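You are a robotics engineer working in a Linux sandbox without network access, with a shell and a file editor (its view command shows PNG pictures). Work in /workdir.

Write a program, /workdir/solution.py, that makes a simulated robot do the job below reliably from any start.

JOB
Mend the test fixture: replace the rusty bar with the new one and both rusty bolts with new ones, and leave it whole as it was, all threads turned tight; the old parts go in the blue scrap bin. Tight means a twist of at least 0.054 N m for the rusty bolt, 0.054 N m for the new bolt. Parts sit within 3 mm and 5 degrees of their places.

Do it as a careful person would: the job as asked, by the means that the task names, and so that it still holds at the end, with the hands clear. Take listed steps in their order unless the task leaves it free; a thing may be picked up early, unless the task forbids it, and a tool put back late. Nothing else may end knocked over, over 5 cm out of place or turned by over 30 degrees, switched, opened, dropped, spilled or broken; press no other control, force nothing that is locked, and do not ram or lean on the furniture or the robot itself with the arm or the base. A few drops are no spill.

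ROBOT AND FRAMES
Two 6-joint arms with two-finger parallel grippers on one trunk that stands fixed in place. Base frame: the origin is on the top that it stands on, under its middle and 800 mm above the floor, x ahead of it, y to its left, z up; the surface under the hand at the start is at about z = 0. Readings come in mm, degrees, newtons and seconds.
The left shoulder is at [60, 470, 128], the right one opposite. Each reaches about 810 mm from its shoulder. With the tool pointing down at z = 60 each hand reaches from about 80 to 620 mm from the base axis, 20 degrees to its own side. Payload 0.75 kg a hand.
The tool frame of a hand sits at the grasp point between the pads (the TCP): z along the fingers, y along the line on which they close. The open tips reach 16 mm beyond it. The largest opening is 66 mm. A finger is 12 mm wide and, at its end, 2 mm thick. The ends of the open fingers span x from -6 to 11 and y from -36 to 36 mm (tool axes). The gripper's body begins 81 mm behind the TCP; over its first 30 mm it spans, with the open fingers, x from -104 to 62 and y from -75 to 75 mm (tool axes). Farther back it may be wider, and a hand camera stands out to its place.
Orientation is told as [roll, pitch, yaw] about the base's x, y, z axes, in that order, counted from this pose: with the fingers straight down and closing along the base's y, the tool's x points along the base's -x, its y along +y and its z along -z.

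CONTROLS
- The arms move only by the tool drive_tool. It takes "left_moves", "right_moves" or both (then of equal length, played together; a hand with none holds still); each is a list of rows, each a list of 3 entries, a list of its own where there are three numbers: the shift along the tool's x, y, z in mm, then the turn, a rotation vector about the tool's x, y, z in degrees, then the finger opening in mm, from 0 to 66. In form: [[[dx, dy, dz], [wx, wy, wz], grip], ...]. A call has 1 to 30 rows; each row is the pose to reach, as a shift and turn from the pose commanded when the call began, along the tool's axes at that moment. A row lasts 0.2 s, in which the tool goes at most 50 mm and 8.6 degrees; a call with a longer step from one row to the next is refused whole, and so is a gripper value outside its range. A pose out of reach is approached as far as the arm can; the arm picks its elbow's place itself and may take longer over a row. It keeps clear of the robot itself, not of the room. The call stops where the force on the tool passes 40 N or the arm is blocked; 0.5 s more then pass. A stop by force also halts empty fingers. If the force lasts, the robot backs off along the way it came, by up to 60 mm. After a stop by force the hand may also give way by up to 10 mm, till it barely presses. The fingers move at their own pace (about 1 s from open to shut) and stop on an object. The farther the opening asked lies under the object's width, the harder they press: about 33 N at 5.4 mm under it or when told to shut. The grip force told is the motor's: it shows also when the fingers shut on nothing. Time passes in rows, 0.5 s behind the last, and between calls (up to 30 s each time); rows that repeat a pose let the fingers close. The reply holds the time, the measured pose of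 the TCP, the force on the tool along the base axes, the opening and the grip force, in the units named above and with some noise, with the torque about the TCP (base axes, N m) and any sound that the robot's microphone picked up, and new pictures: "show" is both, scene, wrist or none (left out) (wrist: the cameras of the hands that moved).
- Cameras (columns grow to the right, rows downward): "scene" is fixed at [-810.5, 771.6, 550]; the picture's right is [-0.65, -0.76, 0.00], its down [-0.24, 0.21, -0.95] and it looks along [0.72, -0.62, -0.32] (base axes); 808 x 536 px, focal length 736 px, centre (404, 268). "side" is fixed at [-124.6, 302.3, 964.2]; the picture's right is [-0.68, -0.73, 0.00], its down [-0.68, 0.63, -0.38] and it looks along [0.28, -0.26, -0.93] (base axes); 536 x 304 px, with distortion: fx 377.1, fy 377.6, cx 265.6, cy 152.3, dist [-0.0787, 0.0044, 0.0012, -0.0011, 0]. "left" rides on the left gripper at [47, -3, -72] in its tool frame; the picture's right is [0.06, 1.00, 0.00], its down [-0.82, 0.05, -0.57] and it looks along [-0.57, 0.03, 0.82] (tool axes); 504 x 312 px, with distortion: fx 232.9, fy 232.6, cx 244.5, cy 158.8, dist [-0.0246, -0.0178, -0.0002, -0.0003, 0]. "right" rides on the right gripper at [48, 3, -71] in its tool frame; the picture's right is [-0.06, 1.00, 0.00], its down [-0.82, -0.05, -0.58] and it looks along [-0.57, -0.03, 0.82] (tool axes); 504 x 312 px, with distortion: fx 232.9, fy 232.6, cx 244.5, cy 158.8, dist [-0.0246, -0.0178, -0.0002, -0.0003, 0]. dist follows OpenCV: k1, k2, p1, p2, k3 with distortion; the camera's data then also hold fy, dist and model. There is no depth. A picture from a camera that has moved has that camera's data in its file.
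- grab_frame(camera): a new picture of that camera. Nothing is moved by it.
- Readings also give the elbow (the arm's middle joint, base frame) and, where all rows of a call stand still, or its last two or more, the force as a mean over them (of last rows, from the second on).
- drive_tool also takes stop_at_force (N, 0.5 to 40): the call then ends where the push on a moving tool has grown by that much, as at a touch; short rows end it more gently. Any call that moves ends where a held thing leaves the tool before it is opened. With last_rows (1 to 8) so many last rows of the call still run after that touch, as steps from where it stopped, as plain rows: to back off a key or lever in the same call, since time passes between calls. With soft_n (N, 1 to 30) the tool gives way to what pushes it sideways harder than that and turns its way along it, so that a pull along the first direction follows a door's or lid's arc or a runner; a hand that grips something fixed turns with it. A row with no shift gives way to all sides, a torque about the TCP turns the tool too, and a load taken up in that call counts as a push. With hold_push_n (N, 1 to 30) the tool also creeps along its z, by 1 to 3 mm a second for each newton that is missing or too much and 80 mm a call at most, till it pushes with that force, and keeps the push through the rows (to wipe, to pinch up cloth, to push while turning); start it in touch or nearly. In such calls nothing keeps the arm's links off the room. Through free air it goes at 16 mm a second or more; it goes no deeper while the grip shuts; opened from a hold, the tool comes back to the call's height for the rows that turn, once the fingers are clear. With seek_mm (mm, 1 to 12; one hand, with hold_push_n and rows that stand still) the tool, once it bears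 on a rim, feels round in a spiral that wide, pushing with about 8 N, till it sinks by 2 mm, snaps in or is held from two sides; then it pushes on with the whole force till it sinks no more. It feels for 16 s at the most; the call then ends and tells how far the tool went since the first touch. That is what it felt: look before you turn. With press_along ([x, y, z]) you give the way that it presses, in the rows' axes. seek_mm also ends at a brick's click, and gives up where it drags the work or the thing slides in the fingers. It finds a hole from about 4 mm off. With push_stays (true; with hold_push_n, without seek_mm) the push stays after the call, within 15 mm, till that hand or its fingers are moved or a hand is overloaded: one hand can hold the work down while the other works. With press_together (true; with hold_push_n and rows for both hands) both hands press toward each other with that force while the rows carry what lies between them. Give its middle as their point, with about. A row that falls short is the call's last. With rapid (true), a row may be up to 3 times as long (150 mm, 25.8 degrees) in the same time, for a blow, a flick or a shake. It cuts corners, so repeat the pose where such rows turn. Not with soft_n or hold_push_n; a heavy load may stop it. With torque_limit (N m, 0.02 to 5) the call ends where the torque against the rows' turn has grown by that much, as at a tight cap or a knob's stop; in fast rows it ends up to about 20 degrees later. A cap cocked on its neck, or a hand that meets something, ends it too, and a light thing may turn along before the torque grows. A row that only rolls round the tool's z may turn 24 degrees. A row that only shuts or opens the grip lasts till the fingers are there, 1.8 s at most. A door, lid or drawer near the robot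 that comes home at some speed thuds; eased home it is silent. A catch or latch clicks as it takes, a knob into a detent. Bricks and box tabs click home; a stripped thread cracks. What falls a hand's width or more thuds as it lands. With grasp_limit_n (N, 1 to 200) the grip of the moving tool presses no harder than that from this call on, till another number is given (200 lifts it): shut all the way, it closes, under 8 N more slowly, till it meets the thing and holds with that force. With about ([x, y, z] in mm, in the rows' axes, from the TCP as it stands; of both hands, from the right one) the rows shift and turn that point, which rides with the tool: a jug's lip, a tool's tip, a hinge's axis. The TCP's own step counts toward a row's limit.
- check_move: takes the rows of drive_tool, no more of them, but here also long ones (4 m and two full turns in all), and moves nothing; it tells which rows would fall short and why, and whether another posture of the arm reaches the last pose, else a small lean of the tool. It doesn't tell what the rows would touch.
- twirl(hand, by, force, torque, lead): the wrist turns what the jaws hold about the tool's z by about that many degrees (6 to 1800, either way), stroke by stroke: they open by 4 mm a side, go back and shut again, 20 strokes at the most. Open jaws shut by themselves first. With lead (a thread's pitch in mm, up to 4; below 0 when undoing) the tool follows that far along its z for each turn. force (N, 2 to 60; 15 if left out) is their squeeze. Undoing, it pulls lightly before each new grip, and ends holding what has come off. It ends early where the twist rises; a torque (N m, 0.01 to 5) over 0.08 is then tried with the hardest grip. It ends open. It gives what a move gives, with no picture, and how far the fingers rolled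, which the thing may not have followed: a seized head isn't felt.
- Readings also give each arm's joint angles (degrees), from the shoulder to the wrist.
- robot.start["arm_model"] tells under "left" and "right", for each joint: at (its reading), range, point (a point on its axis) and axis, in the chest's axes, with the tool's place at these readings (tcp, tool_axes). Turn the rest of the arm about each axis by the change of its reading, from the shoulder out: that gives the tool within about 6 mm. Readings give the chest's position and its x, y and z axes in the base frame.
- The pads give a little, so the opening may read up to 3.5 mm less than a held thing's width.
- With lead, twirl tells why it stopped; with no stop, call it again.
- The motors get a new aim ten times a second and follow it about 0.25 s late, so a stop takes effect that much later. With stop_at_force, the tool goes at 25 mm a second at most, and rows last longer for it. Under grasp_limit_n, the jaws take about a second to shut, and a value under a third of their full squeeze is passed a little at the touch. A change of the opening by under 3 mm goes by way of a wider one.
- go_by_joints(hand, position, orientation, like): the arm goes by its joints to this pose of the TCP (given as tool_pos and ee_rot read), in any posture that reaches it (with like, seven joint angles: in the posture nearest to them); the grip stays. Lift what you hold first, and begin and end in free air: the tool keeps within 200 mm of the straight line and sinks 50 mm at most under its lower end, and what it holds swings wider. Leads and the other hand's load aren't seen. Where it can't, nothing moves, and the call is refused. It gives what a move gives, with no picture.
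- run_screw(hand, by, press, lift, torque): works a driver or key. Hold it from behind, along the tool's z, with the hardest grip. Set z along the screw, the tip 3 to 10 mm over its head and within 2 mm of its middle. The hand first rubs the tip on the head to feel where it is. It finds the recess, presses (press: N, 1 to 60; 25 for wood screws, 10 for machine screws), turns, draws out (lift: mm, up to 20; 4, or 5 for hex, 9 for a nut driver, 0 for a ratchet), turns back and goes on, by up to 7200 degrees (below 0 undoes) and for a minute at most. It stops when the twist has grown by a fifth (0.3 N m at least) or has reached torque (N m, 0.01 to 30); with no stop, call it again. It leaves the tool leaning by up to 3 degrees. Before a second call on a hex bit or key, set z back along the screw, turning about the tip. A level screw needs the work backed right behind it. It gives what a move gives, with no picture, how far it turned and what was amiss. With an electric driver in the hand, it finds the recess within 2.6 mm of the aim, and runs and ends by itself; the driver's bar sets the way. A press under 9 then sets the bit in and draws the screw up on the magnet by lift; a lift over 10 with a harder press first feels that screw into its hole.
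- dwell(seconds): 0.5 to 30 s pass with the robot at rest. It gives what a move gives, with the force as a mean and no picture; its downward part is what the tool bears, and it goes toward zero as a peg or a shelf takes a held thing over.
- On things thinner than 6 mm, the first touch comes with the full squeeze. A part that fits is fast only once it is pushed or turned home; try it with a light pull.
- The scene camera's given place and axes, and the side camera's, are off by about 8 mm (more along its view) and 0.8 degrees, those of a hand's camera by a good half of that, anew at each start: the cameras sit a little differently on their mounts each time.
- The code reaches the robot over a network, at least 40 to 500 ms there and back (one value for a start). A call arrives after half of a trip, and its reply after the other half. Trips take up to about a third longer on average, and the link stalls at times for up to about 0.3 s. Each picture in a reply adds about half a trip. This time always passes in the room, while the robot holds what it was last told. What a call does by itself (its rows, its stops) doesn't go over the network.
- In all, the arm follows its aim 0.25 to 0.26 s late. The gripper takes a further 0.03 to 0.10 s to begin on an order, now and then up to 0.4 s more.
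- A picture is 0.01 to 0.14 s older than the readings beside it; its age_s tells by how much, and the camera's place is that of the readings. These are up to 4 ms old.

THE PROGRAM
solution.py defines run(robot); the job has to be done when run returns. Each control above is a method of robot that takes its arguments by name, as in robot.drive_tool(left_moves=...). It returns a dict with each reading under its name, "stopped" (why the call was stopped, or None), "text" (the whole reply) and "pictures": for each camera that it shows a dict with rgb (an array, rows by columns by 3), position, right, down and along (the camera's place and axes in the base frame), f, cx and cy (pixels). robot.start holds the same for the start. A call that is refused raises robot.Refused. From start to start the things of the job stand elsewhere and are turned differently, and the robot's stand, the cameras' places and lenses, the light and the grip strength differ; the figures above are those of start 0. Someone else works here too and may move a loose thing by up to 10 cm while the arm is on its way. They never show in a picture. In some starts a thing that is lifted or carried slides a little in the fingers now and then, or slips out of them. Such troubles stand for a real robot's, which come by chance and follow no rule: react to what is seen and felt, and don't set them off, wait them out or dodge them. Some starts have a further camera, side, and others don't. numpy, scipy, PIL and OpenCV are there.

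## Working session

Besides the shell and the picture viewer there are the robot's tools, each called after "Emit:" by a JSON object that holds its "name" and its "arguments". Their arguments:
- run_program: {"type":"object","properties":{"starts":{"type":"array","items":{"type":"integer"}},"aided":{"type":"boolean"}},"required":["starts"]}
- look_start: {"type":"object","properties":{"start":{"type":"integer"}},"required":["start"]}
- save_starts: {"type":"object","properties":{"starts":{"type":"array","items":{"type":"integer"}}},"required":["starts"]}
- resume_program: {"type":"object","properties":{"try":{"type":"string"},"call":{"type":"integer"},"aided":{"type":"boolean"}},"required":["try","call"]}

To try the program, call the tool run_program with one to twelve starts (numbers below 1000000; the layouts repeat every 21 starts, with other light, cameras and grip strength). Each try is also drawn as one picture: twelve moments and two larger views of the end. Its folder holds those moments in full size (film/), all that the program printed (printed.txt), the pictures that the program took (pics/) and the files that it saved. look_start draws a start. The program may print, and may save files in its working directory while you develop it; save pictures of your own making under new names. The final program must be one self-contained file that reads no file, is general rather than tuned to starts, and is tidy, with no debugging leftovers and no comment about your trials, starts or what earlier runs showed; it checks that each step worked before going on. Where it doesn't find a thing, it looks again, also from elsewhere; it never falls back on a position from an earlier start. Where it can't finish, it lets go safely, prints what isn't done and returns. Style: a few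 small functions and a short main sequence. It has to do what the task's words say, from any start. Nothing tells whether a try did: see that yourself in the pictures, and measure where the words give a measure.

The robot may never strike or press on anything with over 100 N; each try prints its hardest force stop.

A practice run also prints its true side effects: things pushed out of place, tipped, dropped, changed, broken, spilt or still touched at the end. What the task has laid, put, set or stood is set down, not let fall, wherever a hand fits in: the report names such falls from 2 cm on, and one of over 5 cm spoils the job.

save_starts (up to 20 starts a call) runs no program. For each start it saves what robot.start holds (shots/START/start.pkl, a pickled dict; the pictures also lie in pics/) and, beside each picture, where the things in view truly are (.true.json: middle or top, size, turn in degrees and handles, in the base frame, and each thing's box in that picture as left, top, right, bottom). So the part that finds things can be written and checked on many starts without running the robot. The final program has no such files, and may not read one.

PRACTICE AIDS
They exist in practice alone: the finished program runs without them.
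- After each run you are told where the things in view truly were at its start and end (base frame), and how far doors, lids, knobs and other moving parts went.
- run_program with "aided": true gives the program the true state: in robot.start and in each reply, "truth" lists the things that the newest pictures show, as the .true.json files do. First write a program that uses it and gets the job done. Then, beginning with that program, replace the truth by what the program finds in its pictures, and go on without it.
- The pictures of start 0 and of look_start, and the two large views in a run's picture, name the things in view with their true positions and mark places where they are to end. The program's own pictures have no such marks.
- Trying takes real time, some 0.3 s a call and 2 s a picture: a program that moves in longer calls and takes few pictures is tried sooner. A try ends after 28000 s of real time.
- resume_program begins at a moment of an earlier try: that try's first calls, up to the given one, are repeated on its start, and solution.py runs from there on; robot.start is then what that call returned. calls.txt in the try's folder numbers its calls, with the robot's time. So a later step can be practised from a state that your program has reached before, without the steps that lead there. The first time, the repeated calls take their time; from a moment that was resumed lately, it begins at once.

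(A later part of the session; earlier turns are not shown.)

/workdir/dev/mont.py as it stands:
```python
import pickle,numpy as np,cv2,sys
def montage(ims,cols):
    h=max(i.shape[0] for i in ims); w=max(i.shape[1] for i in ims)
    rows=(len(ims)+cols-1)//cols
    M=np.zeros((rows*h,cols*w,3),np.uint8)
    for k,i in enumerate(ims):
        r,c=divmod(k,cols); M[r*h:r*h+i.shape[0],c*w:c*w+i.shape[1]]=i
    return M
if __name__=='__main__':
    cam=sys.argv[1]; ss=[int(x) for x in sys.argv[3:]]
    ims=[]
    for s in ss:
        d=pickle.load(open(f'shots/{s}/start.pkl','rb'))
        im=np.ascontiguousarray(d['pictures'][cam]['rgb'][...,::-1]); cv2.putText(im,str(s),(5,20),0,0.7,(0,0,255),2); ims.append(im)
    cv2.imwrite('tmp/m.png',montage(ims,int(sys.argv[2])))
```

```bash
cd /workdir && ls; ls runs | tail -20; ls dev; cat dev/fv.py; cat dev/lab.py
```

```text
dev
pics
runs
shots
solution.py
src
start0
tmp
012_start0
013_start0
014_start1
014_start2
014_start3
014_start4
015_start10
015_start11
015_start12
015_start13
015_start5
015_start6
015_start7
015_start8
015_start9
016_start14
016_start15
016_start16
016_start17
017_start17
arm0.py
base.py
crop.py
e1.py
e10.py
e2.py
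e3.py
e4.py
e5.py
e6.py
e7.py
e8.py
e9.py
fit0.py
fv.py
harness.py
lab.py
lib.py
mk.py
mont.py
mp.py
sel.py
summ.py
t1.py
t10.py
t11.py
t12.py
t13.py
t14.py
t15.py
t16.py
t17.py
t18.py
t19.py
t2.py
t20.py
t21.py
t22.py
t23.py
t24.py
t25.py
t26.py
t27.py
t28.py
t29.py
t3.py
t30.py
t31.py
t32.py
t33.py
t34.py
t35.py
t36.py
t37.py
t38.py
t39.py
t4.py
t5.py
t6.py
t7.py
t8.py
t9.py
vis0.py
"""fv.py RUN COLS Z k,k,... [b] : overlays of fits (b: also the guess before)"""
from lab import *
def fitview(run,L,F,k):
    r=F[k]; o=L[r['pic']][3]; own=SimpleNamespace(white=r['white'])
    v=View(o['pictures'][r['side']],own,lambda c:np.eye(4)); v.clear=np.unpackbits(r['clear']).reshape(v.clear.shape)
    return r,v,[Solid(*s) for s in r['solids']],[Solid(*s) for s in r['among']]
def fitimg(run,L,F,k,Z=3,which='after',R=(84,70)):
    r,v,S,A=fitview(run,L,F,k); o=Outline(S,v,r[which],A).snap(2)
    u=o.u[o.seen] if o.seen.any() else np.array([[252,156.]]); c=((u.min(0)+u.max(0))/2).round().astype(int)
    x0=int(np.clip(c[0]-R[0],0,504-2*R[0])); y0=int(np.clip(c[1]-R[1],0,312-2*R[1]))
    return draw(v,o,Z,(x0,y0,x0+2*R[0],y0+2*R[1]),f"{k} {r['name']} {r['share']:.2f} {r['side'][0]} pic{r['pic']} {which[0]}")
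def refit(run,L,F,k,solids,spread,shifts,among=None,cam='before'):
    r,v,S,A=fitview(run,L,F,k); B=Belief(); own=Body('arm',[],np.eye(4),None); own.white=r['white']; B.add(own,np.zeros(6))
    v.owner=own; v.place=lambda c:r[cam]; t=B.add(Body('t',[],np.eye(4),None),spread)
    f=B.fit(t,v,solids or S,A if among is None else among,shifts); return f,v,inv(f.pose)@r[cam],A
if __name__=='__main__':
    run=sys.argv[1]; st,L=logof(run); F=pickle.load(open(f'/workdir/runs/{run}/fits.pkl','rb')); Z=int(sys.argv[3])
    R=(252,156) if Z==1 else (126,100) if Z==2 else (84,70) if Z==3 else (252//Z,210//Z)
    show([fitimg(run,L,F,int(k),Z,w,R) for k in sys.argv[4].split(',') for w in (('before','after') if 'b' in sys.argv[5:] else ('after',))],int(sys.argv[2]))
import sys,pickle,json,glob,time,os
sys.path.insert(0,'/workdir/dev')
from mont import montage
for _f in sorted(glob.glob('/workdir/src/*.py')): exec(compile(open(_f).read(),_f,'exec'))
np.set_printoptions(suppress=True,linewidth=170,precision=2)
_g,_N,_V=pickle.load(open('/workdir/tmp/finger.pkl','rb'))
def tool(x,y,z,yaw,pitch=0): return pose((x,y,z),rot((0,0,yaw))@rot((0,pitch,0))@DOWN_POSE)
def shot(n): return pickle.load(open(f'/workdir/shots/{n}/start.pkl','rb'))
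class Fake:
    def __init__(s,start): s.start=start; s.pic=None
    def grab_frame(s,camera): return {'pictures':{camera:s.pic}}
def arms(n):
    B=Belief(); rb=Fake(shot(n)); A={h:Arm(rb,h,B) for h in('left','right')}
    for h in A: A[h].mount=nudge(_N[h],_V[(n,h)])
    return B,A
def views(run,A):
    st,L=pickle.load(open(f'/workdir/runs/{run}/log.pkl','rb')); last=st; out=[]
    for name,tag,k,o in L:
        if 'right_tool_pos' in o: last=o
        for h in A:
            if h in (o.get('pictures') or {}):
                A[h].read(last); A[h].robot.pic=o['pictures'][h]; v=A[h].look(); v.tag=tag; v.side=h; v.truth=o.get('truth'); v.q=A[h].q; v.opening=A[h].opening; out.append(v)
    return out
def tpose(v): return v.owner.fk(v.q+v.owner.offsets)[0]
def draw(view,o=None,Z=2,box=None,text=''):
    x0,y0,x1,y1=box or (0,0,view.rgb.shape[1],view.rgb.shape[0])
    im=cv2.resize(np.ascontiguousarray(view.rgb[y0:y1,x0:x1,::-1]).astype(np.uint8),None,fx=Z,fy=Z,interpolation=cv2.INTER_CUBIC)
    for oo in ([] if o is None else o if isinstance(o,list) else [o]):
      for u,w,sh,seen in zip(oo.u,oo.weight,((oo.edge-oo.u)*oo.normal).sum(1),oo.seen):
        if seen: cv2.circle(im,tuple(int(a) for a in np.clip((u-[x0,y0]+.5)*Z,-1e4,1e4)),1 if Z>2 else 0,(0,255,0) if w>.25 and abs(sh)<.9 else (255,0,255) if w>.25 else (255,200,0),-1)
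    cv2.putText(im,text,(3,14),0,.5,(0,0,255),1)
    return im
def outline(thing,v,among=()): return Outline(thing.solids,v,inv(thing.pose)@v.camera,among=among).snap(2)
def coarse(thing,v,R=9,among=()):
    cam=lambda x,C=v.camera:inv(nudge(thing.pose,x))@C
    o=Outline(thing.solids,v,cam(np.zeros(6)),among=among)
    xs=[np.r_[a,b,0,0,0,c] for a in np.arange(-R,R+.1,1.5) for b in np.arange(-R,R+.1,1.5) for c in ((-3,0,3) if R>9 else (0,))]
    return xs[o.match(np.stack([v.pixels(o.X,cam(x)) for x in xs],1)).argmax()]
def show(ims,cols): cv2.imwrite('/workdir/tmp/m.png',montage(ims,cols))
def truth(s,name):
    out={}
    for f in glob.glob(f'/workdir/shots/{s%21}/pics/*.true.json')+glob.glob(f'/workdir/shots/{s%21+21}/pics/*.true.json'):
        for t in json.load(open(f))['things']:
            if t['name']==name and 'centre' in t: out[tuple(np.round(np.array(t['centre'])/8))]=t
    L=[]
    for t in out.values():
        if all(norm(np.subtract(t['centre'],u['centre']))>8 for u in L): L.append(t)
    return L
def plot(series,title='',size=(760,230),ylim=None):
    W,H=size; im=np.full((H,W,3),255,np.uint8); X=np.concatenate([np.asarray(s[0],float) for s in series]); Y=np.concatenate([np.asarray(s[1],float) for s in series])
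    x0,x1=X.min(),X.max()+1e-9; y0,y1=ylim or (Y.min(),Y.max()+1e-9)
    px=lambda x:int(40+(x-x0)/(x1-x0)*(W-50)); py=lambda y:int(H-18-(np.clip(y,y0,y1)-y0)/(y1-y0)*(H-28))
    def ticks(a,b):
        s=10**np.floor(np.log10((b-a)/4)); s*=[1,2,5,10][np.searchsorted([1.5,3.5,7.5],(b-a)/4/s)]; return np.arange(np.ceil(a/s)*s,b,s)
    for y in ticks(y0,y1): cv2.line(im,(40,py(y)),(W,py(y)),(215,)*3); cv2.putText(im,f'{y:.3g}' if abs(y)>1e-9 else '0',(0,py(y)+4),0,.35,(0,0,0))
    for x in ticks(x0,x1): cv2.line(im,(px(x),0),(px(x),H-18),(215,)*3); cv2.putText(im,f'{x:.3g}' if abs(x)>1e-9 else '0',(px(x)-8,H-4),0,.35,(0,0,0))
    for x,y,c,r in series:
        for a,b in zip(x,y): cv2.circle(im,(px(a),py(b)),r,c,-1)
    cv2.putText(im,title,(45,12),0,.45,(0,0,0)); return im
RUNS=lambda pat='01[45]':sorted((os.path.basename(d) for d in glob.glob(f'/workdir/runs/{pat}_start*')),key=lambda r:int(r.split('start')[1]))
def logof(run): return pickle.load(open(f'/workdir/runs/{run}/log.pkl','rb'))
def alltruth(run):
    st,L=logof(run); T={}
    for o in [st]+[l[3] for l in L]:
        for t in o.get('truth',[]):
            if 'centre' in t and all(norm(np.subtract(t['centre'],u['centre']))>5 for u in T.get(t['name'],[])): T.setdefault(t['name'],[]).append(t)
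    return T
NOMINAL,MOUNTV=_N,_V
def load_views(run,B=None,tags=None):
    """bench-less replay: calibrated arms and all views of a run"""
    st,L=logof(run); st={**st,'pictures':st.get('pictures')}; b=Bench(Fake(st)); V=[]; last=st; prev={}
    for i,(name,tag,k,o) in enumerate(L):
        if 'right_tool_pos' in o: last=o
        for A in(b.left,b.right):
            if A.side in (o.get('pictures') or {}):
                A.read(last); A.robot.pic=o['pictures'][A.side]; v=A.look(); v.tag=tag; v.q=A.q; v.opening=A.opening; v.index=i; v.truth=o.get('truth'); V.append(v)
    for A in(b.left,b.right):
        A.calibrate([v for v in V if v.owner is A and v.tag.split('/')[-1]=='survey'][:5])
    for v in V: v.hide(fingers(v.opening),v.owner.mount)
    return b,V
def mosaic(views,z,hidden=()):
    im=np.dstack([from_above(views,z,lambda v,lay:lay(v.rgb[...,k]/v.owner.white[k]*190),hidden) for k in(2,1,0)])
    return np.ascontiguousarray(np.clip(im,0,255).astype(np.uint8))
def cell(p): return tuple(int(round(a)) for a in (np.array(p[:2])-CELLS[0,0])/CELL)

def replay_survey(run,which=0):
    """bench with calibrated arms and the fixture found; views of that survey"""
    st,L=logof(run); b=Bench(Fake(st)); last=st; V=[]; groups=[]; prev=None
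    for i,(name,tag,k,o) in enumerate(L):
        if 'right_tool_pos' in o: last=o
        if tag!='survey' : prev=None; continue
        for A in b.arms:
            if A.side in (o.get('pictures') or {}):
                if prev is None: groups.append([])
                prev=1; A.read(last); A.robot.pic=o['pictures'][A.side]; v=A.look(); v.index=i; v.truth=o.get('truth'); groups[-1].append(v)
    f=f'/workdir/tmp/sv_{run}.pkl'
    if not os.path.exists(f):
        b.belief.loosen(b.fixture,[100,100,0,0,0,30])
        for A in b.arms:
            own=[v for v in groups[0] if v.owner is A][:5]; A.calibrate(own); find_fixture(b,own)
        pickle.dump(([(A.mount,A.white,A.offsets) for A in b.arms],b.fixture.pose,b.belief.cov[:-12,:-12]),open(f,'wb'))
        return replay_survey(run,which)
    S,b.fixture.pose,b.belief.cov=pickle.load(open(f,'rb'))
    for A,x in zip(b.arms,S): A.mount,A.white,A.offsets=x
    for v in groups[which]: v.hide(fingers(66),v.owner.mount)
    return b,groups[which]
def start_truth(run):
    st,L=logof(run); T={}
    for o in [st]+[l[3] for l in L[:30] if l[1]=='survey']:
        for t in o.get('truth',[]):
            if 'centre' in t and all(norm(np.subtract(t['centre'],u['centre']))>5 for u in T.get(t['name'],[])): T.setdefault(t['name'],[]).append(t)
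    return T
```

View /workdir/start0/pics/000_scene.png

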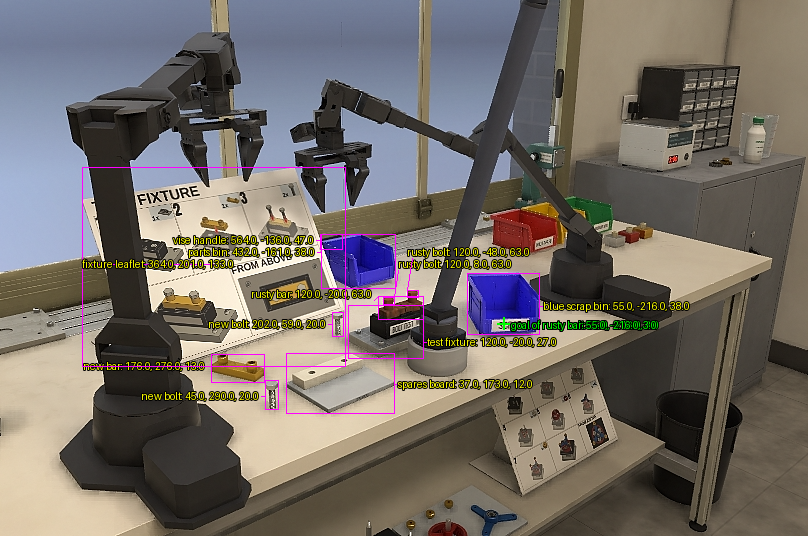

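```bash
cd /workdir && cut -c1-170 runs/016_start16/out.txt | grep -v "stroke" | head -230
```

```text
   0.0    0 > survey
  16.4   11     fixture 0.70 0.51 0.77* 0.33 0.76 0.68* 0.72* 0.61* 0.64* at [107.9 -72.4  -0. ] -1 0.0 T([120.0, -70.0, 27.0], -90.0, 0) [ 0.5 -0.7  0.8  1.3  0.2 -1.8]
  40.8   22     fixture 0.82 0.33 0.84* 0.30 0.84 0.79* 0.72* 0.72* 0.62* at [120.3 -72.3  -0. ] 0 0.0 T([120.0, -70.0, 27.0], -90.0, 0) [ 0.3 -1.   0.9 -1.5 -0.2  0.4]
  40.8   22     located scrap bin at [  92.  -281.5   -2. ] -120 0.0 T([93.0, -278.0, 38.0], -117.0, 0)
  40.8   22     located new bar at [ 99.5 282.5  11. ] 152 0.0 T([100.0, 283.0, 13.0], -118.0, 0)
  40.8   22     located new bolt at [227.   29.   35.5] 15 0.0 T([225.0, 30.0, 20.0], 165.0, 0)
  40.8   22     located new bolt at [230.  155.   35.5] 0 0.0 T([229.0, 155.0, 20.0], 92.0, 0)
  40.8   22 > scrap rusty bolt
  40.8   22 > unscrew rusty bolt
  40.8   22 > inspect right
  73.1   24     fit20 test fixture 0.90/142/1.0 d [ 0.6 -0.1  0.4] at [120.1 -72.4  -0. ] 0 0.0 T([120.0, -70.0, 27.0], -90.0, 0)
  73.1   24     fit21 rusty bar 0.85/76/0.5 d [ 0.2 -0.5 -0.3] at [119.8 -73.   63. ] -0 0.0 rel [-0.3 -0.6 63. ] [-0.  -0.  -0.2] T([120.0, -70.0, 63.0], -90.0, 0)
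  73.1   24 > view_head right rusty bolt
  75.4   26     fit22 test fixture 0.88/215/1.2 d [ 0.5  0.1 -0.5] at [119.8 -72.6   0. ] 0 0.0 T([120.0, -70.0, 27.0], -90.0, 0)
  75.4   26 > wrench right rusty bolt 60 120
  83.0   30     settle 4 [ 0.2 -0.1 -0.8 -0.1 -0.1  0. ]
  87.7   32     go [-0.1 -0.9 -0.5 -0.4  0.1 -0.2] F [ 0.4 -2.8  0.2] Tz -0.05 op 16.2
  88.9   33 < wrench 
  94.5   36     settle 2 [ 0.4 -0.2  0.   0.2 -0.1 -0.1]
 110.1   43     settle 1 [-0.  -0.5  0.3 -0.1 -0.  -0.3]
 120.2   48     settle 2 [ 0.5 -0.2  0.6 -0.2 -0.   0. ]
 130.1   52     settle 1 [-0.   0.  -0.1  0.1  0.1 -0.2]
 155.2   62     settle 1 [-0.1 -1.2  0.2 -0.3  0.  -0.1]
 164.1   66     settle 1 [ 0.1 -0.9 -0.7 -0.2 -0.1 -0.1]
 184.6   76     settle 4 [ 0.7  1.   0.8  0.1 -0.1  0. ]
 188.8   78 > comes_out right rusty bolt
 194.2   80     settle 1 [ 0.3  0.  -0.7 -0.2  0.1 -0. ]
 198.5   82     go [ 0.6 -0.1 -0.6 -0.   0.   0.1] F [-1.   0.3 -1.7] Tz 0.0 op 16.1
 198.5   82 < comes_out True
 198.5   82 > take right rusty bolt 50
 202.5   84     go [-1.1  1.  -0.2  0.   0.1 -0.1] F [1.6 4.2 0.4] Tz 0.03 op 15.8
 205.5   86     fit23 scrap bin 0.60/131/1.9 d [-2.4 -1.4  0.8] at [  89.7 -281.    -2. ] -118 0.0 T([93.0, -278.0, 38.0], -117.0, 0)
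 205.5   86     fit24 rusty bolt 0.79/22/2.6 d [-0.2 -1.7  3.4] at [ 210.5 -277.7  175.2] 90 1.7 rel [ 3.5 -0.2 14.8] -1.6 T([215.0, -276.0, 164.0], -180.0, 1)
 205.5   86 > set_down rusty bolt scrap bin
 215.5   88     go [ 1.3 -2.5  0.1 -0.   0.1  0.2] F [ 0.3 -0.9  0.5] Tz -0.06 op 15.8
 217.4   89     go [-0.2 -0.  -0.3 -0.1  0.2  0.2] F [ 0.2 -1.7 -2.2] Tz 0.04 op 15.8
 220.3   91     go [-0.1  1.1 -0.6  0.1  0.  -0.1] F [ 1.2  1.7 -0.8] Tz 0.01 op 22.7
 222.2   93 > scrap rusty bolt
 222.2   93 > unscrew rusty bolt
 222.2   93 > inspect right
 228.9   95     fit25 test fixture 0.81/151/1.4 d [ 3.2 -1.3 -0.3] at [119.5 -72.7   0. ] -0 0.0 T([120.0, -70.0, 27.0], -90.0, 0)
 228.9   95     fit26 rusty bar 0.86/103/0.7 d [-0.4  0.2  0.1] at [119.6 -73.   63. ] 1 0.0 rel [ 0.1 -0.4 63. ] [0.  0.  0.7] T([120.0, -70.0, 63.0], -89.0, 0)
 228.9   95 > view_head right rusty bolt
 233.2   98     fit27 test fixture 0.76/144/1.5 d [ 0.2  0.  -1.1] at [119.5 -72.3   0. ] 0 0.0 T([120.0, -70.0, 27.0], -90.0, 0)
 233.2   98 > wrench right rusty bolt 60 120
 237.6  100     settle 2 [-0.2 -0.   0.4  0.1  0.1 -0.1]
 242.7  102     go [ 0.3 -0.   0.8 -0.   0.  -0.4] F [-0.1 -0.1  0.7] Tz -0.04 op 16.1
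 243.8  103 < wrench 
 247.9  105     settle 1 [ 0.3  0.7  0.3  0.2  0.  -0.2]
 264.5  112     settle 1 [ 0.6  0.1  0.1  0.1  0.2 -0.1]
 281.2  119     settle 1 [-0.4 -0.  -0.2 -0.1  0.1 -0.1]
 314.5  133     settle 2 [-0.4  1.  -0.1  0.1  0.1 -0. ]
 334.2  141 > comes_out right rusty bolt
 340.4  144     settle 2 [ 0.3  0.9 -0.2  0.  -0.1 -0. ]
 344.7  146     go [-0.3  0.2 -1.8  0.2 -0.   0. ] F [ 0.6  0.2 -1.7] Tz 0.01 op 16.8
 344.7  146 < comes_out True
 344.7  146 > take right rusty bolt 50
 348.8  148     go [-0.5 -0.  -1.2 -0.1  0.  -0. ] F [-0.1 -1.9 -2.9] Tz -0.02 op 15.6
 353.8  151     fit28 scrap bin 0.60/131/1.8 d [-2.8 -0.   1.4] at [  90.  -280.6   -2. ] -117 0.1 T([93.0, -278.0, 38.0], -117.0, 0)
 353.8  151     fit29 rusty bolt 0.72/21/2.7 d [-0.2 -2.4  3. ] at [ 211.2 -279.5  175.4] 90 2.6 rel [ 4.3 -0.2 14.8] -2.4 T([215.0, -278.0, 165.0], 180.0, 1)
 353.8  151 > set_down rusty bolt scrap bin
 360.6  153     go [-0.5 -0.7  0.6 -0.1  0.  -0.2] F [-1.4  0.7  0.4] Tz 0.03 op 15.6
 362.5  154     go [ 1.4 -0.8  0.4 -0.2  0.1  0.3] F [ 0.1  0.  -1.6] Tz -0.01 op 15.6
 365.4  156     go [-1.  -1.  -0.2 -0.1 -0.   0.2] F [ 0.1  3.1 -1.1] Tz 0.0 op 22.8
 367.3  158 > scrap rusty bar
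 367.3  158 > pick rusty bar
 367.3  158     plan right 91 0
 367.3  158 > inspect right
 370.8  160     fit30 test fixture 0.87/150/1.0 d [ 2.2 -1.7  0.4] at [119.4 -72.3   0. ] -0 0.0 T([120.0, -70.0, 27.0], -90.0, 0)
 370.8  160     fit31 rusty bar 0.89/133/0.5 d [ 0.3 -0.2 -0.1] at [119.3 -72.9  63. ] 1 0.0 rel [-0.1 -0.6 63. ] [0.  0.  1.3] T([120.0, -70.0, 63.0], -89.0, 0)
 374.9  163     fit32 test fixture 0.83/247/1.1 d [-0.2  0.5 -0.5] at [119.5 -72.3   0. ] -0 0.0 T([120.0, -70.0, 27.0], -90.0, 0)
 380.3  166     settle 2 [-0.2  0.3  0.9 -0.1  0.  -0.1]
 380.3  166 > take right rusty bar 35
 383.8  168     go [-0.4 -0.6 -1.6 -0.4  0.1  0.1] F [ 0.1  3.5 -2.5] Tz -0.01 op 25.2
 388.8  171     fit33 scrap bin 0.60/128/1.0 d [-1.6 -0.2  0.1] at [  91.3 -280.9   -2. ] -117 0.2 T([93.0, -278.0, 38.0], -117.0, 0)
 388.8  171     fit34 rusty bar 0.78/119/0.6 d [-0.  -0.5  0.3] at [ 211.5 -276.6  177.4] -0 1.0 rel [ 4.5  0.  12.4] -0.7 T([215.0, -274.0, 179.0], -90.0, 0)
 388.8  171 > set_down rusty bar scrap bin
 397.4  174     go [ 1.4 -0.6 -0.9  0.1  0.1 -0.3] F [ 0.3 -2.9 -2.4] Tz -0.05 op 25.2
 399.2  175     go [ 1.4 -0.8 -0.3 -0.2 -0.  -0. ] F [ 1.1  2.1 -2.4] Tz 0.03 op 25.2
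 402.0  177     go [-0.1  1.  -0.8  0.1 -0.1  0.4] F [ 0.8  1.4 -2.8] Tz -0.04 op 32.5
 404.0  179 > fit_bar new bar
 404.0  179 > pick new bar
 404.0  179     plan left -118 0
 419.6  184     fit35 new bar 0.90/138/1.7 d [-1.3 -1.7  3.4] at [ 98.5 281.6   8.3] 152 2.8 T([100.0, 283.0, 13.0], -118.0, 0)
 419.6  184     plan left -118 3
 422.0  186     fit36 new bar 0.91/122/1.8 d [-0.3  0.1 -2.9] at [ 99.  283.   10.8] 152 1.8 T([100.0, 283.0, 13.0], -118.0, 0)
 425.6  188     settle 1 [ 0.8 -0.   1.  -0.1  0.1  0.1]
 425.6  188 > take left new bar 35
 429.1  190     go [-0.6  1.1 -1.  -0.1 -0.  -0.1] F [ 0.6 -0.7 -2.6] Tz -0.01 op 25.4
 429.1  190 > lay_bar new bar
 429.1  190 PRINT Trouble: there is no room for a look.
 429.1  190 > withdraw
 431.9  191     go [-1.9  0.4 -1.6  0.2  0.2 -0.5] F [ 0.6 -2.7 -2.8] Tz -0.02 op 25.4
 433.0  192 > survey
 451.7  203     fixture 0.79* 0.25 0.75 0.11 0.64* 0.83 0.63* 0.61* 0.51* at [121.7 -73.4  -0. ] -0 0.0 T([120.0, -70.0, 27.0], -90.0, 0) [ 0.2 -1.5  0.7 -1.8  0.3  0.4]
 451.7  203     located scrap bin at [  93.5 -283.     0. ] -120 0.0 T([93.0, -278.0, 38.0], -117.0, 0)
 451.7  203     located new bolt at [230.   29.   37.5] 22 0.0 T([225.0, 30.0, 20.0], 165.0, 0)
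 451.7  203     located new bolt at [236.  164.   33.5] -8 0.0 T([229.0, 155.0, 20.0], 92.0, 0)
 451.7  203 > fit_bar new bar
 451.7  203 > lay_bar new bar
 451.7  203 PRINT Trouble: there is no room for a look.
 451.7  203 > withdraw
 472.6  204 > survey
 485.5  214     fixture 0.89 0.24 0.94* 0.22 0.94 0.78* 0.67* 0.69* 0.62* at [123.2 -73.5  -0. ] -0 0.0 T([120.0, -70.0, 27.0], -90.0, 0) [-0.  -1.2  1.1 -1.7 -0.2  0.1]
 485.5  214     located scrap bin at [  95.  -281.5   -2. ] -120 0.0 T([93.0, -278.0, 38.0], -117.0, 0)
 485.5  214     located new bolt at [230.   26.   37.5] 23 0.0 T([225.0, 30.0, 20.0], 165.0, 0)
 485.5  214     located new bolt at [236.  155.   35.5] -15 0.0 T([229.0, 155.0, 20.0], 92.0, 0)
 485.5  214 > fit_bar new bar
 485.5  214 > lay_bar new bar
 485.5  214 PRINT Trouble: there is no room for a look.
 485.5  214 > withdraw
 507.5  215 > survey
 520.1  225     fixture 0.79 0.25 0.86* 0.22 0.86 0.79* 0.67* 0.67* 0.63* at [123.9 -72.6  -0. ] -0 0.0 T([120.0, -70.0, 27.0], -90.0, 0) [-0.  -0.9  0.7 -1.6 -0.1  0.4]
 520.1  225     located scrap bin at [  95.  -281.5   -2. ] -120 0.0 T([93.0, -278.0, 38.0], -117.0, 0)
 520.1  225     located new bolt at [237.5 153.5  37.5] -15 0.0 T([229.0, 155.0, 20.0], 92.0, 0)
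 520.1  225     located new bolt at [233.   29.   35.5] -15 0.0 T([225.0, 30.0, 20.0], 165.0, 0)
 520.1  225 > fit_bar new bar
 520.1  225 > lay_bar new bar
 520.1  225 PRINT Trouble: there is no room for a look.
 520.1  225 > withdraw
 539.7  226 > survey
 552.6  236     fixture 0.81* 0.27 0.71 0.12 0.69* 0.85 0.73* 0.57* 0.55* at [124.  -71.9  -0. ] -0 0.0 T([120.0, -70.0, 27.0], -90.0, 0) [ 0.  -1.5  0.8 -1.9 -0.2  0.3]
 552.6  236     located scrap bin at [  95.  -281.5   -2. ] -120 0.0 T([93.0, -278.0, 38.0], -117.0, 0)
 552.6  236     located new bolt at [233.   30.5  37.5] -22 0.0 T([225.0, 30.0, 20.0], 165.0, 0)
 552.6  236     located new bolt at [239.  162.5  35.5] -8 0.0 T([229.0, 155.0, 20.0], 92.0, 0)
 552.6  236 > fit_bar new bar
 552.6  236 > lay_bar new bar
 552.6  236 PRINT Trouble: there is no room for a look.
 552.6  236 > withdraw
 574.9  237 > survey
 587.6  247     fixture 0.86 0.24 0.94* 0.39 0.94 0.80* 0.81* 0.66* 0.61* at [124.4 -73.9  -0. ] -0 0.0 T([120.0, -70.0, 27.0], -90.0, 0) [ 0.  -1.2  1.  -1.8 -0.1  0.4]
 587.6  247     located scrap bin at [  95.  -281.5   -2. ] -120 0.0 T([93.0, -278.0, 38.0], -117.0, 0)
 587.6  247     located new bolt at [233.   26.   35.5] 0 0.0 T([225.0, 30.0, 20.0], 165.0, 0)
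 587.6  247     located new bolt at [239.  155.   35.5] -15 0.0 T([229.0, 155.0, 20.0], 92.0, 0)
 587.6  247 > fit_bar new bar
 587.6  247 > lay_bar new bar
 587.6  247 PRINT Trouble: there is no room for a look.
 587.6  247 > withdraw
 607.3  248 > set_down new bar
 619.3  252   ! ['set_down'] ["left hand out of reach, approached as far as the arm can: row 4 (row 4: the arm would meet the robot's body; short by 14.0 mm and 0.0 degre
 619.3  252     go [-1.  -0.5 70.  -0.1 -0.1  0.3] F [0.9 2.7 7.7] Tz 0.0 op 25.4
 619.3  252 PRINT The hands could not be cleared: out of reach.
 619.3  252 PRINT Not done: fitting the new bar, putting in new bolt 1, putting in new bolt 2, tightening new bolt 1, tightening new bolt 2.
 619.3  252 cpu 143
```

```bash
cd /workdir && grep -h "  ! " runs/01[3-6]_*/out.txt | cut -c13-200 | sed 's/[0-9.-]\+/N/g' | sort | uniq -c | sort -rn | head -30; grep -h PRINT runs/01[3-6]_*/out.txt | cut -c13-150 | sort | uniq -c | sort -rn
```

```text
      6   ! ['stroke'] ['stopped in row N (right hand): the torque grew by the amount asked; the commanded pose is now the measured one']
      5   ! ['stroke'] ['stopped in row N (right hand): the held thing left the tool; the commanded pose is now the measured one']
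      3   ! ['wrench'] ['stopped in row N (right hand): the torque grew by the amount asked; the commanded pose is now the measured one']
      1   ! ['wrench'] ['stopped in row N (right hand): the held thing left the tool; the commanded pose is now the measured one']
      1   ! ['set_down'] ['stopped in row N (left hand): the force on the tool passed its limit at N N (the readings are from after the stop); the commanded pose is now the mea']
      1   ! ['set_down'] ["left hand out of reach, approached as far as the arm can: row N (row N: the arm would meet the robot's body; short by N mm and N degrees)"]
      1   ! ['new bolt'] ['left hand out of reach, approached as far as the arm can: row N (row N: joint N at its end (N is at the should']
      1   ! ['new bolt'] ['left hand out of reach, approached as far as the arm can: row N (row N: joint N at its end (N is at the shou']
      1   ! ['new bolt'] ["left hand out of reach, approached as far as the arm can: row N (row N: the arm would meet the robot's body;"]
      1   ! ['new bolt'] ["left hand out of reach, approached as far as the arm can: row N (row N: the arm would meet the robot's body; s"]
      1   ! ['new bar'] ["left hand out of reach, approached as far as the arm can: row N (row N: the arm would meet the robot's body; s"]
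     18 PRINT Trouble: there is no room for a look.
      5 PRINT Trouble: the fixture is not where it was.
      3 PRINT Not done: fitting the new bar, putting in new bolt 1, putting in new bolt 2, tightening new bolt 1, tightening new bolt 2.
      2 PRINT Trouble: the new bolt is not where it was seen.
      1 PRINT Trouble: the new bolt is not seen in its hole.
      1 PRINT Trouble: stopped in row 7 (right hand): the held thing left the tool; the commanded pose is now the measured one.
      1 PRINT The hands could not be cleared: out of reach.
      1 PRINT The fixture is mended.
```

```bash
cd /workdir && grep -n "" runs/016_start17/out.txt | sed -n '/> fit_bar/,$p' | grep -v "stroke" | cut -d: -f2- | cut -c1-165 | head -75; cat dev/t37.py
```

```text
 394.5  181 > fit_bar new bar
 394.5  181 > pick new bar
 394.5  181     plan right 50 25
 403.8  185     fit35 new bar 0.89/127/1.5 d [-5.1 -5.4 -0.5] at [230.6 140.8  12.4] 141 1.2 T([220.0, 142.0, 13.0], 52.0, 0)
 403.8  185     plan right 50 26
 410.4  189     fit36 new bar 0.88/106/0.5 d [ 0.3  0.4 -0.8] at [230.1 140.5  12.8] 141 1.1 T([220.0, 142.0, 13.0], 52.0, 0)
 415.6  192     settle 2 [ 0.8  0.  -0.5 -0.2 -0.1 -0. ]
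 415.6  192 > take right new bar 35
 419.0  194     go [-1.3 -2.7 -5.9 -0.9  0.2  0. ] F [-0.6 -0.3 -3. ] Tz -0.01 op 25.4
 419.0  194 > lay_bar new bar
 426.4  198     fit37 new bar 0.74/87/0.7 d [-0.2  0.2 -0.5] at [ 221.2 -115.1  140.3] 179 0.8 rel [ 4.4 -0.2  9.8] 25.4 T([215.0, -113.0, 140.0], 91.0, 2)
 426.4  198     fit38 test fixture 0.83/124/2.4 d [0.6 1.1 4.6] at [125.  -72.5  -0. ] -1 0.0 T([119.0, -71.0, 27.0], -89.0, 0)
 432.5  202     fit39 new bar 0.72/85/0.7 d [-0.  -0.  -0.1] at [125.6 -73.9  87. ] 180 0.2 rel [ 4.5 -0.2  9.7] 25.6 T([118.0, -72.0, 85.0], 91.0, 1)
 439.4  206     settle 4 [-0.4 -0.2  0.8  0.1  0.   0.2]
 441.3  207     go [-0.   0.6  7.1  0.6  0.1 -0.2] F [ -1.2 -10.1   9.4] Tz 0.08 op 25.4
 445.5  209     go [-0.1  2.4  3.   0.5 -0.   0.1] F [-0.3  0.4 -1.2] Tz 0.0 op 37.6
 445.5  209 > inspect right
 449.6  212     fit40 test fixture 0.80/146/1.7 d [-1.9  0.  -2.5] at [125.2 -72.3  -0. ] -0 0.0 T([119.0, -71.0, 27.0], -89.0, 0)
 449.6  212     poor41 new bar 0.45/135/0.9
 449.6  212     fit41 new bar 0.45/135/0.9 d [0.8 0.9 0.6] at [124.5 -71.2  63. ] -1 0.0 rel [-0.7  1.1 63. ] [ 0.   0.  -0.2] T([118.0, -70.0, 65.0], 91.0, 10)
 449.6  212 > inspect left
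 458.6  215     fit42 test fixture 0.78/171/2.2 d [ 0.6 -0.1 -3.6] at [125.5 -71.8  -0. ] -0 0.0 T([119.0, -71.0, 27.0], -89.0, 0)
 458.6  215     poor43 new bar 0.49/123/1.4
 458.6  215     fit43 new bar 0.49/123/1.4 d [-0.2  1.7  1.1] at [124.7 -72.7  63. ] -0 0.0 rel [-0.8 -0.9 63. ] [-0.   0.  -0.2] T([118.0, -70.0, 65.0], 91.0, 10)
 458.6  215 > insert new bolt -28
 458.6  215 > pick new bolt
 458.6  215     plan left -53 25
 465.2  218     fit44 new bolt 0.75/43/2.5 d [-3.1 -0.7  4.8] at [ 97.  231.1  37.6] 7 0.2 T([86.0, 234.0, 20.0], 40.0, 0)
 465.2  218     plan left -53 25
 471.5  222     fit45 new bolt 0.82/43/1.6 d [ 0.1 -0.6  1.5] at [ 97.  229.8  36.8] 10 0.3 T([86.0, 234.0, 20.0], 40.0, 0)
 475.1  224     settle 1 [-0.7  0.9 -0.3  0.2  0.1 -0.3]
 475.1  224 > take left new bolt 35
 478.6  226     go [ 1.8 -0.5 -1.2 -0.2 -0.2  0.2] F [-0.1 -2.9 -0.5] Tz 0.01 op 15.9
 478.6  227     fit46 new bolt 0.72/32/0.9 d [-0.1  0.7  1.1] at [ 99.7 228.1  70.8] 10 0.7 rel [ 1.6 -0.  11.7] 24.8 T([88.0, 233.0, 54.0], 40.0, 1)
 484.6  230     fit47 new bolt 0.77/32/1.6 d [ 0.2 -0.1 -0.3] at [127.3 -99.3 150.7] -30 0.5 rel [ 1.8  0.1 11.6] 25.4 T([121.0, -95.0, 133.0], 0.0, 1)
 484.6  230     fit48 test fixture 0.59/115/1.6 d [-0.7  2.9 -1.5] at [125.8 -71.8  -0. ] -0 0.0 T([119.0, -71.0, 27.0], -89.0, 0)
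 484.6  230 > find_hole new bolt
 487.0  232     fit49 new bolt 0.84/32/1.4 d [ 0.1  0.  -0.1] at [ 126.6 -100.4  123.1] -30 1.1 rel [ 1.9  0.2 11.5] 26.4 T([121.0, -96.0, 108.0], 0.0, 1)
 487.0  232     fit50 test fixture 0.63/117/0.7 d [-0.4  0.1  0.1] at [125.6 -71.9  -0. ] -0 0.0 T([119.0, -71.0, 27.0], -89.0, 0)
 492.2  235     settle 3 [-0.2 -0.5 -0.7  0.4  0.  -0. ]
 494.2  236     go [ 0.7 -2.5  5.7 -1.  -0.1  0.2] F [ 1.  -3.9  5.7] Tz 0.03 op 15.9
 495.8  237     go [ 0.5 -1.  -1.5 -0.1 -0.1 -0.1] F [ 0.7 -3.9 -0.4] Tz -0.03 op 15.9
 497.3  239     fit51 new bolt 0.63/32/2.0 d [ 0.   0.2 -0.3] at [ 124.7 -100.7  119.2] -30 1.7 rel [ 1.9  0.2 11.2] 27.9 T([118.0, -95.0, 104.0], 1.0, 2)
 497.3  239     fit52 test fixture 0.60/116/0.3 d [-0.   0.   0.1] at [125.6 -71.9  -0. ] -0 0.0 T([119.0, -71.0, 27.0], -89.0, 0)
 501.0  241     settle 2 [-0.3  0.  -0.6 -0.1  0.   0.2]
 502.9  242     go [ 0.8 -1.4  6.2 -0.8 -0.1 -0. ] F [ 0.9 -2.4  3.7] Tz -0.03 op 15.9
 504.5  243     go [-0.4  2.3 -0.4  0.2 -0.  -0.1] F [-0.2  3.  -2.4] Tz 0.01 op 15.9
 506.1  245     fit53 new bolt 0.70/32/1.8 d [-0.   0.3 -0.8] at [124.7 -98.7 123.2] -30 0.7 rel [ 2.1  0.2 10.4] 28.4 T([119.0, -95.0, 108.0], 0.0, 2)
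 506.1  245     fit54 test fixture 0.61/116/0.7 d [-0.2 -0.8 -0.4] at [125.7 -72.   -0. ] -0 0.0 T([119.0, -71.0, 27.0], -89.0, 0)
 512.9  249     settle 4 [ 0.1  0.2 -1.4 -0.1  0.1  0.1]
 515.1  250     go [ 1.2 -1.8  6.7 -1.1 -0.2  0. ] F [ 1.5 -8.9  6. ] Tz -0.01 op 15.9
 516.6  251     go [ 0.1  1.6 -0.8  0.2 -0.1 -0. ] F [-0.2  5.  -2.7] Tz -0.01 op 15.9
 518.1  253     fit55 new bolt 0.67/33/1.1 d [-0.   0.1 -0. ] at [ 124.7 -100.   120.3] -30 1.0 rel [ 2.   0.2 10.3] 29.2 T([118.0, -94.0, 105.0], 0.0, 6)
 518.1  253     fit56 test fixture 0.62/119/0.8 d [-0.1  0.4  0.6] at [125.7 -71.7  -0. ] -0 0.0 T([119.0, -71.0, 27.0], -89.0, 0)
 520.2  254     settle 1 [ 0.  -0.3 -1.8  0.1  0.   0.1]
 522.2  255     go [ 0.2 -3.   6.5 -1.1 -0.3 -0.1] F [ 1.1 -0.6  3.4] Tz 0.03 op 15.9
 523.7  256     go [ 0.6 -1.7 -0.6 -0.2 -0.   0.1] F [ 0.9 -7.1  1.5] Tz -0.04 op 15.9
 525.2  258     fit57 new bolt 0.66/33/0.8 d [-0.   0.  -0.1] at [124.4 -99.9 120.1] -30 0.7 rel [ 2.   0.1 10.3] 29.8 T([118.0, -93.0, 106.0], 0.0, 8)
 525.2  258     fit58 test fixture 0.59/113/0.5 d [0.  0.1 0.1] at [125.7 -71.5  -0. ] -0 0.0 T([119.0, -71.0, 27.0], -89.0, 0)
 532.1  262     settle 4 [-0.1  1.4 -2.   0.2  0.1 -0. ]
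 534.1  263     go [ 0.7 -0.9  5.9 -0.7 -0.1  0.1] F [ 1.3 -5.8  5.1] Tz -0.02 op 15.9
 535.8  264     go [-0.1  0.6  3.6 -0.2  0.   0.2] F [-0.5  2.4 -1.7] Tz -0.03 op 15.9
 537.3  266     fit59 new bolt 0.80/33/1.6 d [-0.  -0.2  0.2] at [ 122.6 -101.2  123.3] -30 1.3 rel [ 2.   0.1 10.6] 28.6 T([116.0, -94.0, 109.0], 0.0, 9)
 537.3  266     fit60 test fixture 0.53/114/0.4 d [0.4 0.1 0.1] at [125.8 -71.6  -0. ] -0 0.0 T([119.0, -71.0, 27.0], -89.0, 0)
 544.3  270     settle 4 [ 0.7 -1.9  2.6 -0.1  0.1  0. ]
 546.4  271     go [ 1.3 -3.1  4.8 -0.9 -0.2 -0. ] F [ 0.2 -2.2  1.3] Tz 0.04 op 15.9
 548.0  272     go [-0.3 -0.3 -0.6  0.   0.1 -0.1] F [ 0.2 -0.1 -1. ] Tz 0.01 op 15.9
 549.6  274     fit61 new bolt 0.53/31/2.0 d [ 0.1 -0.2 -0.8] at [125.7 -98.8 120.8] -30 0.8 rel [ 2.7  0.2 10. ] 29.1 T([120.0, -91.0, 107.0], 0.0, 15)
 549.6  274     fit62 test fixture 0.59/119/0.5 d [0. 0. 0.] at [125.7 -71.8  -0. ] -0 0.0 T([119.0, -71.0, 27.0], -89.0, 0)
 556.3  278     settle 4 [-0.7  0.3 -1.2 -0.   0.   0. ]
 558.4  279     go [ 0.5 -1.   5.2 -0.6 -0.1  0.1] F [ 0.4 -0.1 -0.1] Tz 0.04 op 15.9
 559.9  280     go [ 0.1 -0.3  0.3 -0.3 -0.  -0. ] F [ 0.6 -5.1 -0.1] Tz 0.04 op 15.9
 561.5  282     poor63 new bolt 0.48/33/1.2
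 561.5  282     fit64 new bolt 0.66/32/1.4 d [-0.1  1.5 -1.8] at [ 124.3 -100.8  124.2] -29 11.5 rel [2.6 0.1 7.7] 41.0 T([119.0, -94.0, 109.0], 0.0, 14)
 561.5  282     fit65 test fixture 0.53/108/0.6 d [-0.5 -0.2  0.4] at [125.8 -71.8  -0. ] -0 0.0 T([119.0, -71.0, 27.0], -89.0, 0)
from lab import *
from multiprocessing import Pool
import lab
def grid3(r,zs): return grid(steps(r,1.5),steps(r,1.5),zs)
def play(run,variant):
    b,V=replay_survey(run); st,L=logof(run); A=b.right; out=[]; first=V[-1].index+1; contacts=[]; bolt=0
    A.read([l[3] for l in L[:first] if 'right_tool_pos' in l[3]][-1]); shares=[]
    for i,(name,tag,k,o) in enumerate(L[first:],first):
        if 'pick' in tag: break
        if 'right_moves' in k:
            q=A.q; A.read(o); moved=A.q-q
            if abs(moved[:5]).max()>1: b.belief.loosen(A,(np.sqrt(abs(moved))*.02+[.01,.03,.03,.08,.08,.08])*variant.get('noise',1))
            if tag.endswith('wrench') and A.opening<20:
                h=min((apply(b.fixture.place,(0,y,HOME)) for y in HOLES),key=lambda p:norm(p-A.place[:3,3])); n=A.place[:3,1]
                contacts.append((n[:2],n@(apply(A.place,(0,0,13.5))-h)))
                if len(contacts)==2: out.append(f"{np.linalg.solve([c[0] for c in contacts],[c[1] for c in contacts]).round(1)}{np.round(shares,2)}"); contacts=[]; shares=[]
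        if name=='grab_frame' and k['camera']=='right' and tag.split('/')[-1] in variant['views']:
            A.robot.pic=o['pictures']['right']; v=A.look()
            together=b.bars if variant.get('together') or tag.endswith('view_head') else []
            b.belief.loosen(b.fixture,np.array([1,1,0,0,0,1])*variant.get('spread',.4))
            f=b.fit(b.fixture,v,grid3(3,variant.get('z',(0,))),together); f.adopt(); shares.append(f.share)
            if variant.get('bar') and tag.endswith('inspect'): b.measure(b.old_bar,v,1.5*LEVEL,around(4.5))
    return run[4:]+' '+' '.join(out)
both=('inspect','view_head')
VARS={'old':dict(views=both,bar=1),'nominal bar':dict(views=both,together=1),'z':dict(views=both,together=1,z=steps(3,1.5)),'inspect only':dict(views=('inspect',),together=1,z=steps(3,1.5)),
 'noise2':dict(views=both,together=1,z=steps(3,1.5),noise=2.5,spread=1),'inspect noise2':dict(views=('inspect',),together=1,z=steps(3,1.5),noise=2.5,spread=1)}
if __name__=='__main__':
    cv2.setNumThreads(1)
    with Pool(2) as p:
        for n,v in VARS.items(): print(n); print('\n'.join(p.starmap(play,[(r,v) for r in RUNS('016')],1)))
```

```bash
cd /workdir && for d in runs/01[3-6]_*; do echo "== $d"; grep -A12 "> lay_bar" $d/out.txt | grep -B3 -A0 -m1 " go \[.*op 2[45]" | cut -c13-150 | tail -3; done 2>/dev/null | grep -v "^--" | head -70; grep -h -B4 -A3 "held thing left" runs/01[3-6]_*/out.txt | cut -c1-120 | head -50
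```

```text
== runs/013_start0
== runs/014_start1
== runs/014_start2
== runs/014_start3
== runs/014_start4
== runs/015_start10
== runs/015_start11
== runs/015_start12
== runs/015_start13
== runs/015_start5
== runs/015_start6
== runs/015_start7
== runs/015_start8
== runs/015_start9
== runs/016_start14
PRINT Trouble: there is no room for a look.
> withdraw
    go [-0.6  0.2 -3.3  0.5  0.4 -0.2] F [ 1.2 -1.1 -3.4] Tz 0.04 op 25.8
== runs/016_start15
PRINT Trouble: there is no room for a look.
> withdraw
    go [ 0.6 -0.1 -0.2  0.2  0.   0.2] F [-0.1  0.4 -3.8] Tz 0.02 op 25.5
== runs/016_start16
PRINT Trouble: there is no room for a look.
> withdraw
    go [-1.9  0.4 -1.6  0.2  0.2 -0.5] F [ 0.6 -2.7 -2.8] Tz -0.02 op 25.4
== runs/016_start17
    fit39 new bar 0.72/85/0.7 d [-0.  -0.  -0.1] at [125.6 -73.9  87. ] 180 0.2 rel [ 4.5 -0.2  9.7] 25.6 T([118.0, -72.0, 85.0], 91.0, 1)
    settle 4 [-0.4 -0.2  0.8  0.1  0.   0.2]
    go [-0.   0.6  7.1  0.6  0.1 -0.2] F [ -1.2 -10.1   9.4] Tz 0.08 op 25.4
 495.3  285     fit new bar 0.91/67 moved [ 1.2 -0.3  0.5 -0.1  0.1  1.3] at [118.1 -20.2  66.2] 92 2.4 ([118.0, -21.0, 
 498.7  287     go [ 0.5  1.3  2.8  0.4 -0.   0.1] F [ 0.4 -1.4  0.3] Tz -0.01 op 65.3
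 498.7  288     fit test fixture 0.69/232 moved [-0.1 -0.6  0.  -0.   0.   0. ] at [118.3 -23.2   0.1] 92 0.1 ([118.0, -
 498.7  288     fit new bar 0.73/60 moved [ 0.2 -0.3  0.8 -0.  -0.  -0.4] at [118.2 -20.7  65.9] 92 2.4 ([118.0, -21.0, 
 600.0  343   ! ['stroke'] ['stopped in row 1 (right hand): the held thing left the tool; the commanded pose is now the 
 606.4  348   ! ['stroke'] ['stopped in row 1 (right hand): the held thing left the tool; the commanded pose is now the 
 612.7  353   ! ['stroke'] ['stopped in row 1 (right hand): the held thing left the tool; the commanded pose is now the 
 618.9  358   ! ['stroke'] ['stopped in row 1 (right hand): the held thing left the tool; the commanded pose is now the 
 620.1  359 > wrench right -28 70
 621.5  360     go [ 0.  -0.3 -3.6 -0.3  0.   0.5] F [ 0.6  5.1 -0.9] Tz 0.0 op 30.0
 623.0  361     go [-1.1 -1.1 -2.7 -0.4  0.3  0.2] F [ 0.6  3.2 -2. ] Tz 0.01 op 30.0
 630.2  365   ! ['wrench'] ['stopped in row 10 (right hand): the held thing left the tool; the commanded pose is now the
 630.2  365     go [-5.2 -7.3 -1.9 -1.6  0.9 18.9] F [0.5 0.  1.5] Tz -0.02 op 0.1
 633.3  367 > screw new bolt 28
 633.3  367 > inspect right
--
  73.4   27     settle 1 [-0.3 -0.3  0.1  0.1  0.   0.1]
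  78.6   29     go [-2.6 -0.7  0.2 -0.1  0.1 -0. ] F [-1.7 -4.  -0.6] Tz -0.09 op 15.8
  79.6   30 < wrench 
  86.3   34     settle 3 [-0.7  0.2 -0.7 -0.2  0.  -0. ]
  89.5   36   ! ['stroke'] ['stopped in row 7 (right hand): the held thing left the tool; the commanded pose is now the 
  89.5   36 PRINT Trouble: stopped in row 7 (right hand): the held thing left the tool; the commanded pose is now the me
  89.5   36 > withdraw
  93.7   39     go [ 5.3 -1.2  4.5  0.8 -0.1 -1.2] F [-1.5 -3.  -2.1] Tz 0.01 op 30.0
  93.7   39 > survey
```

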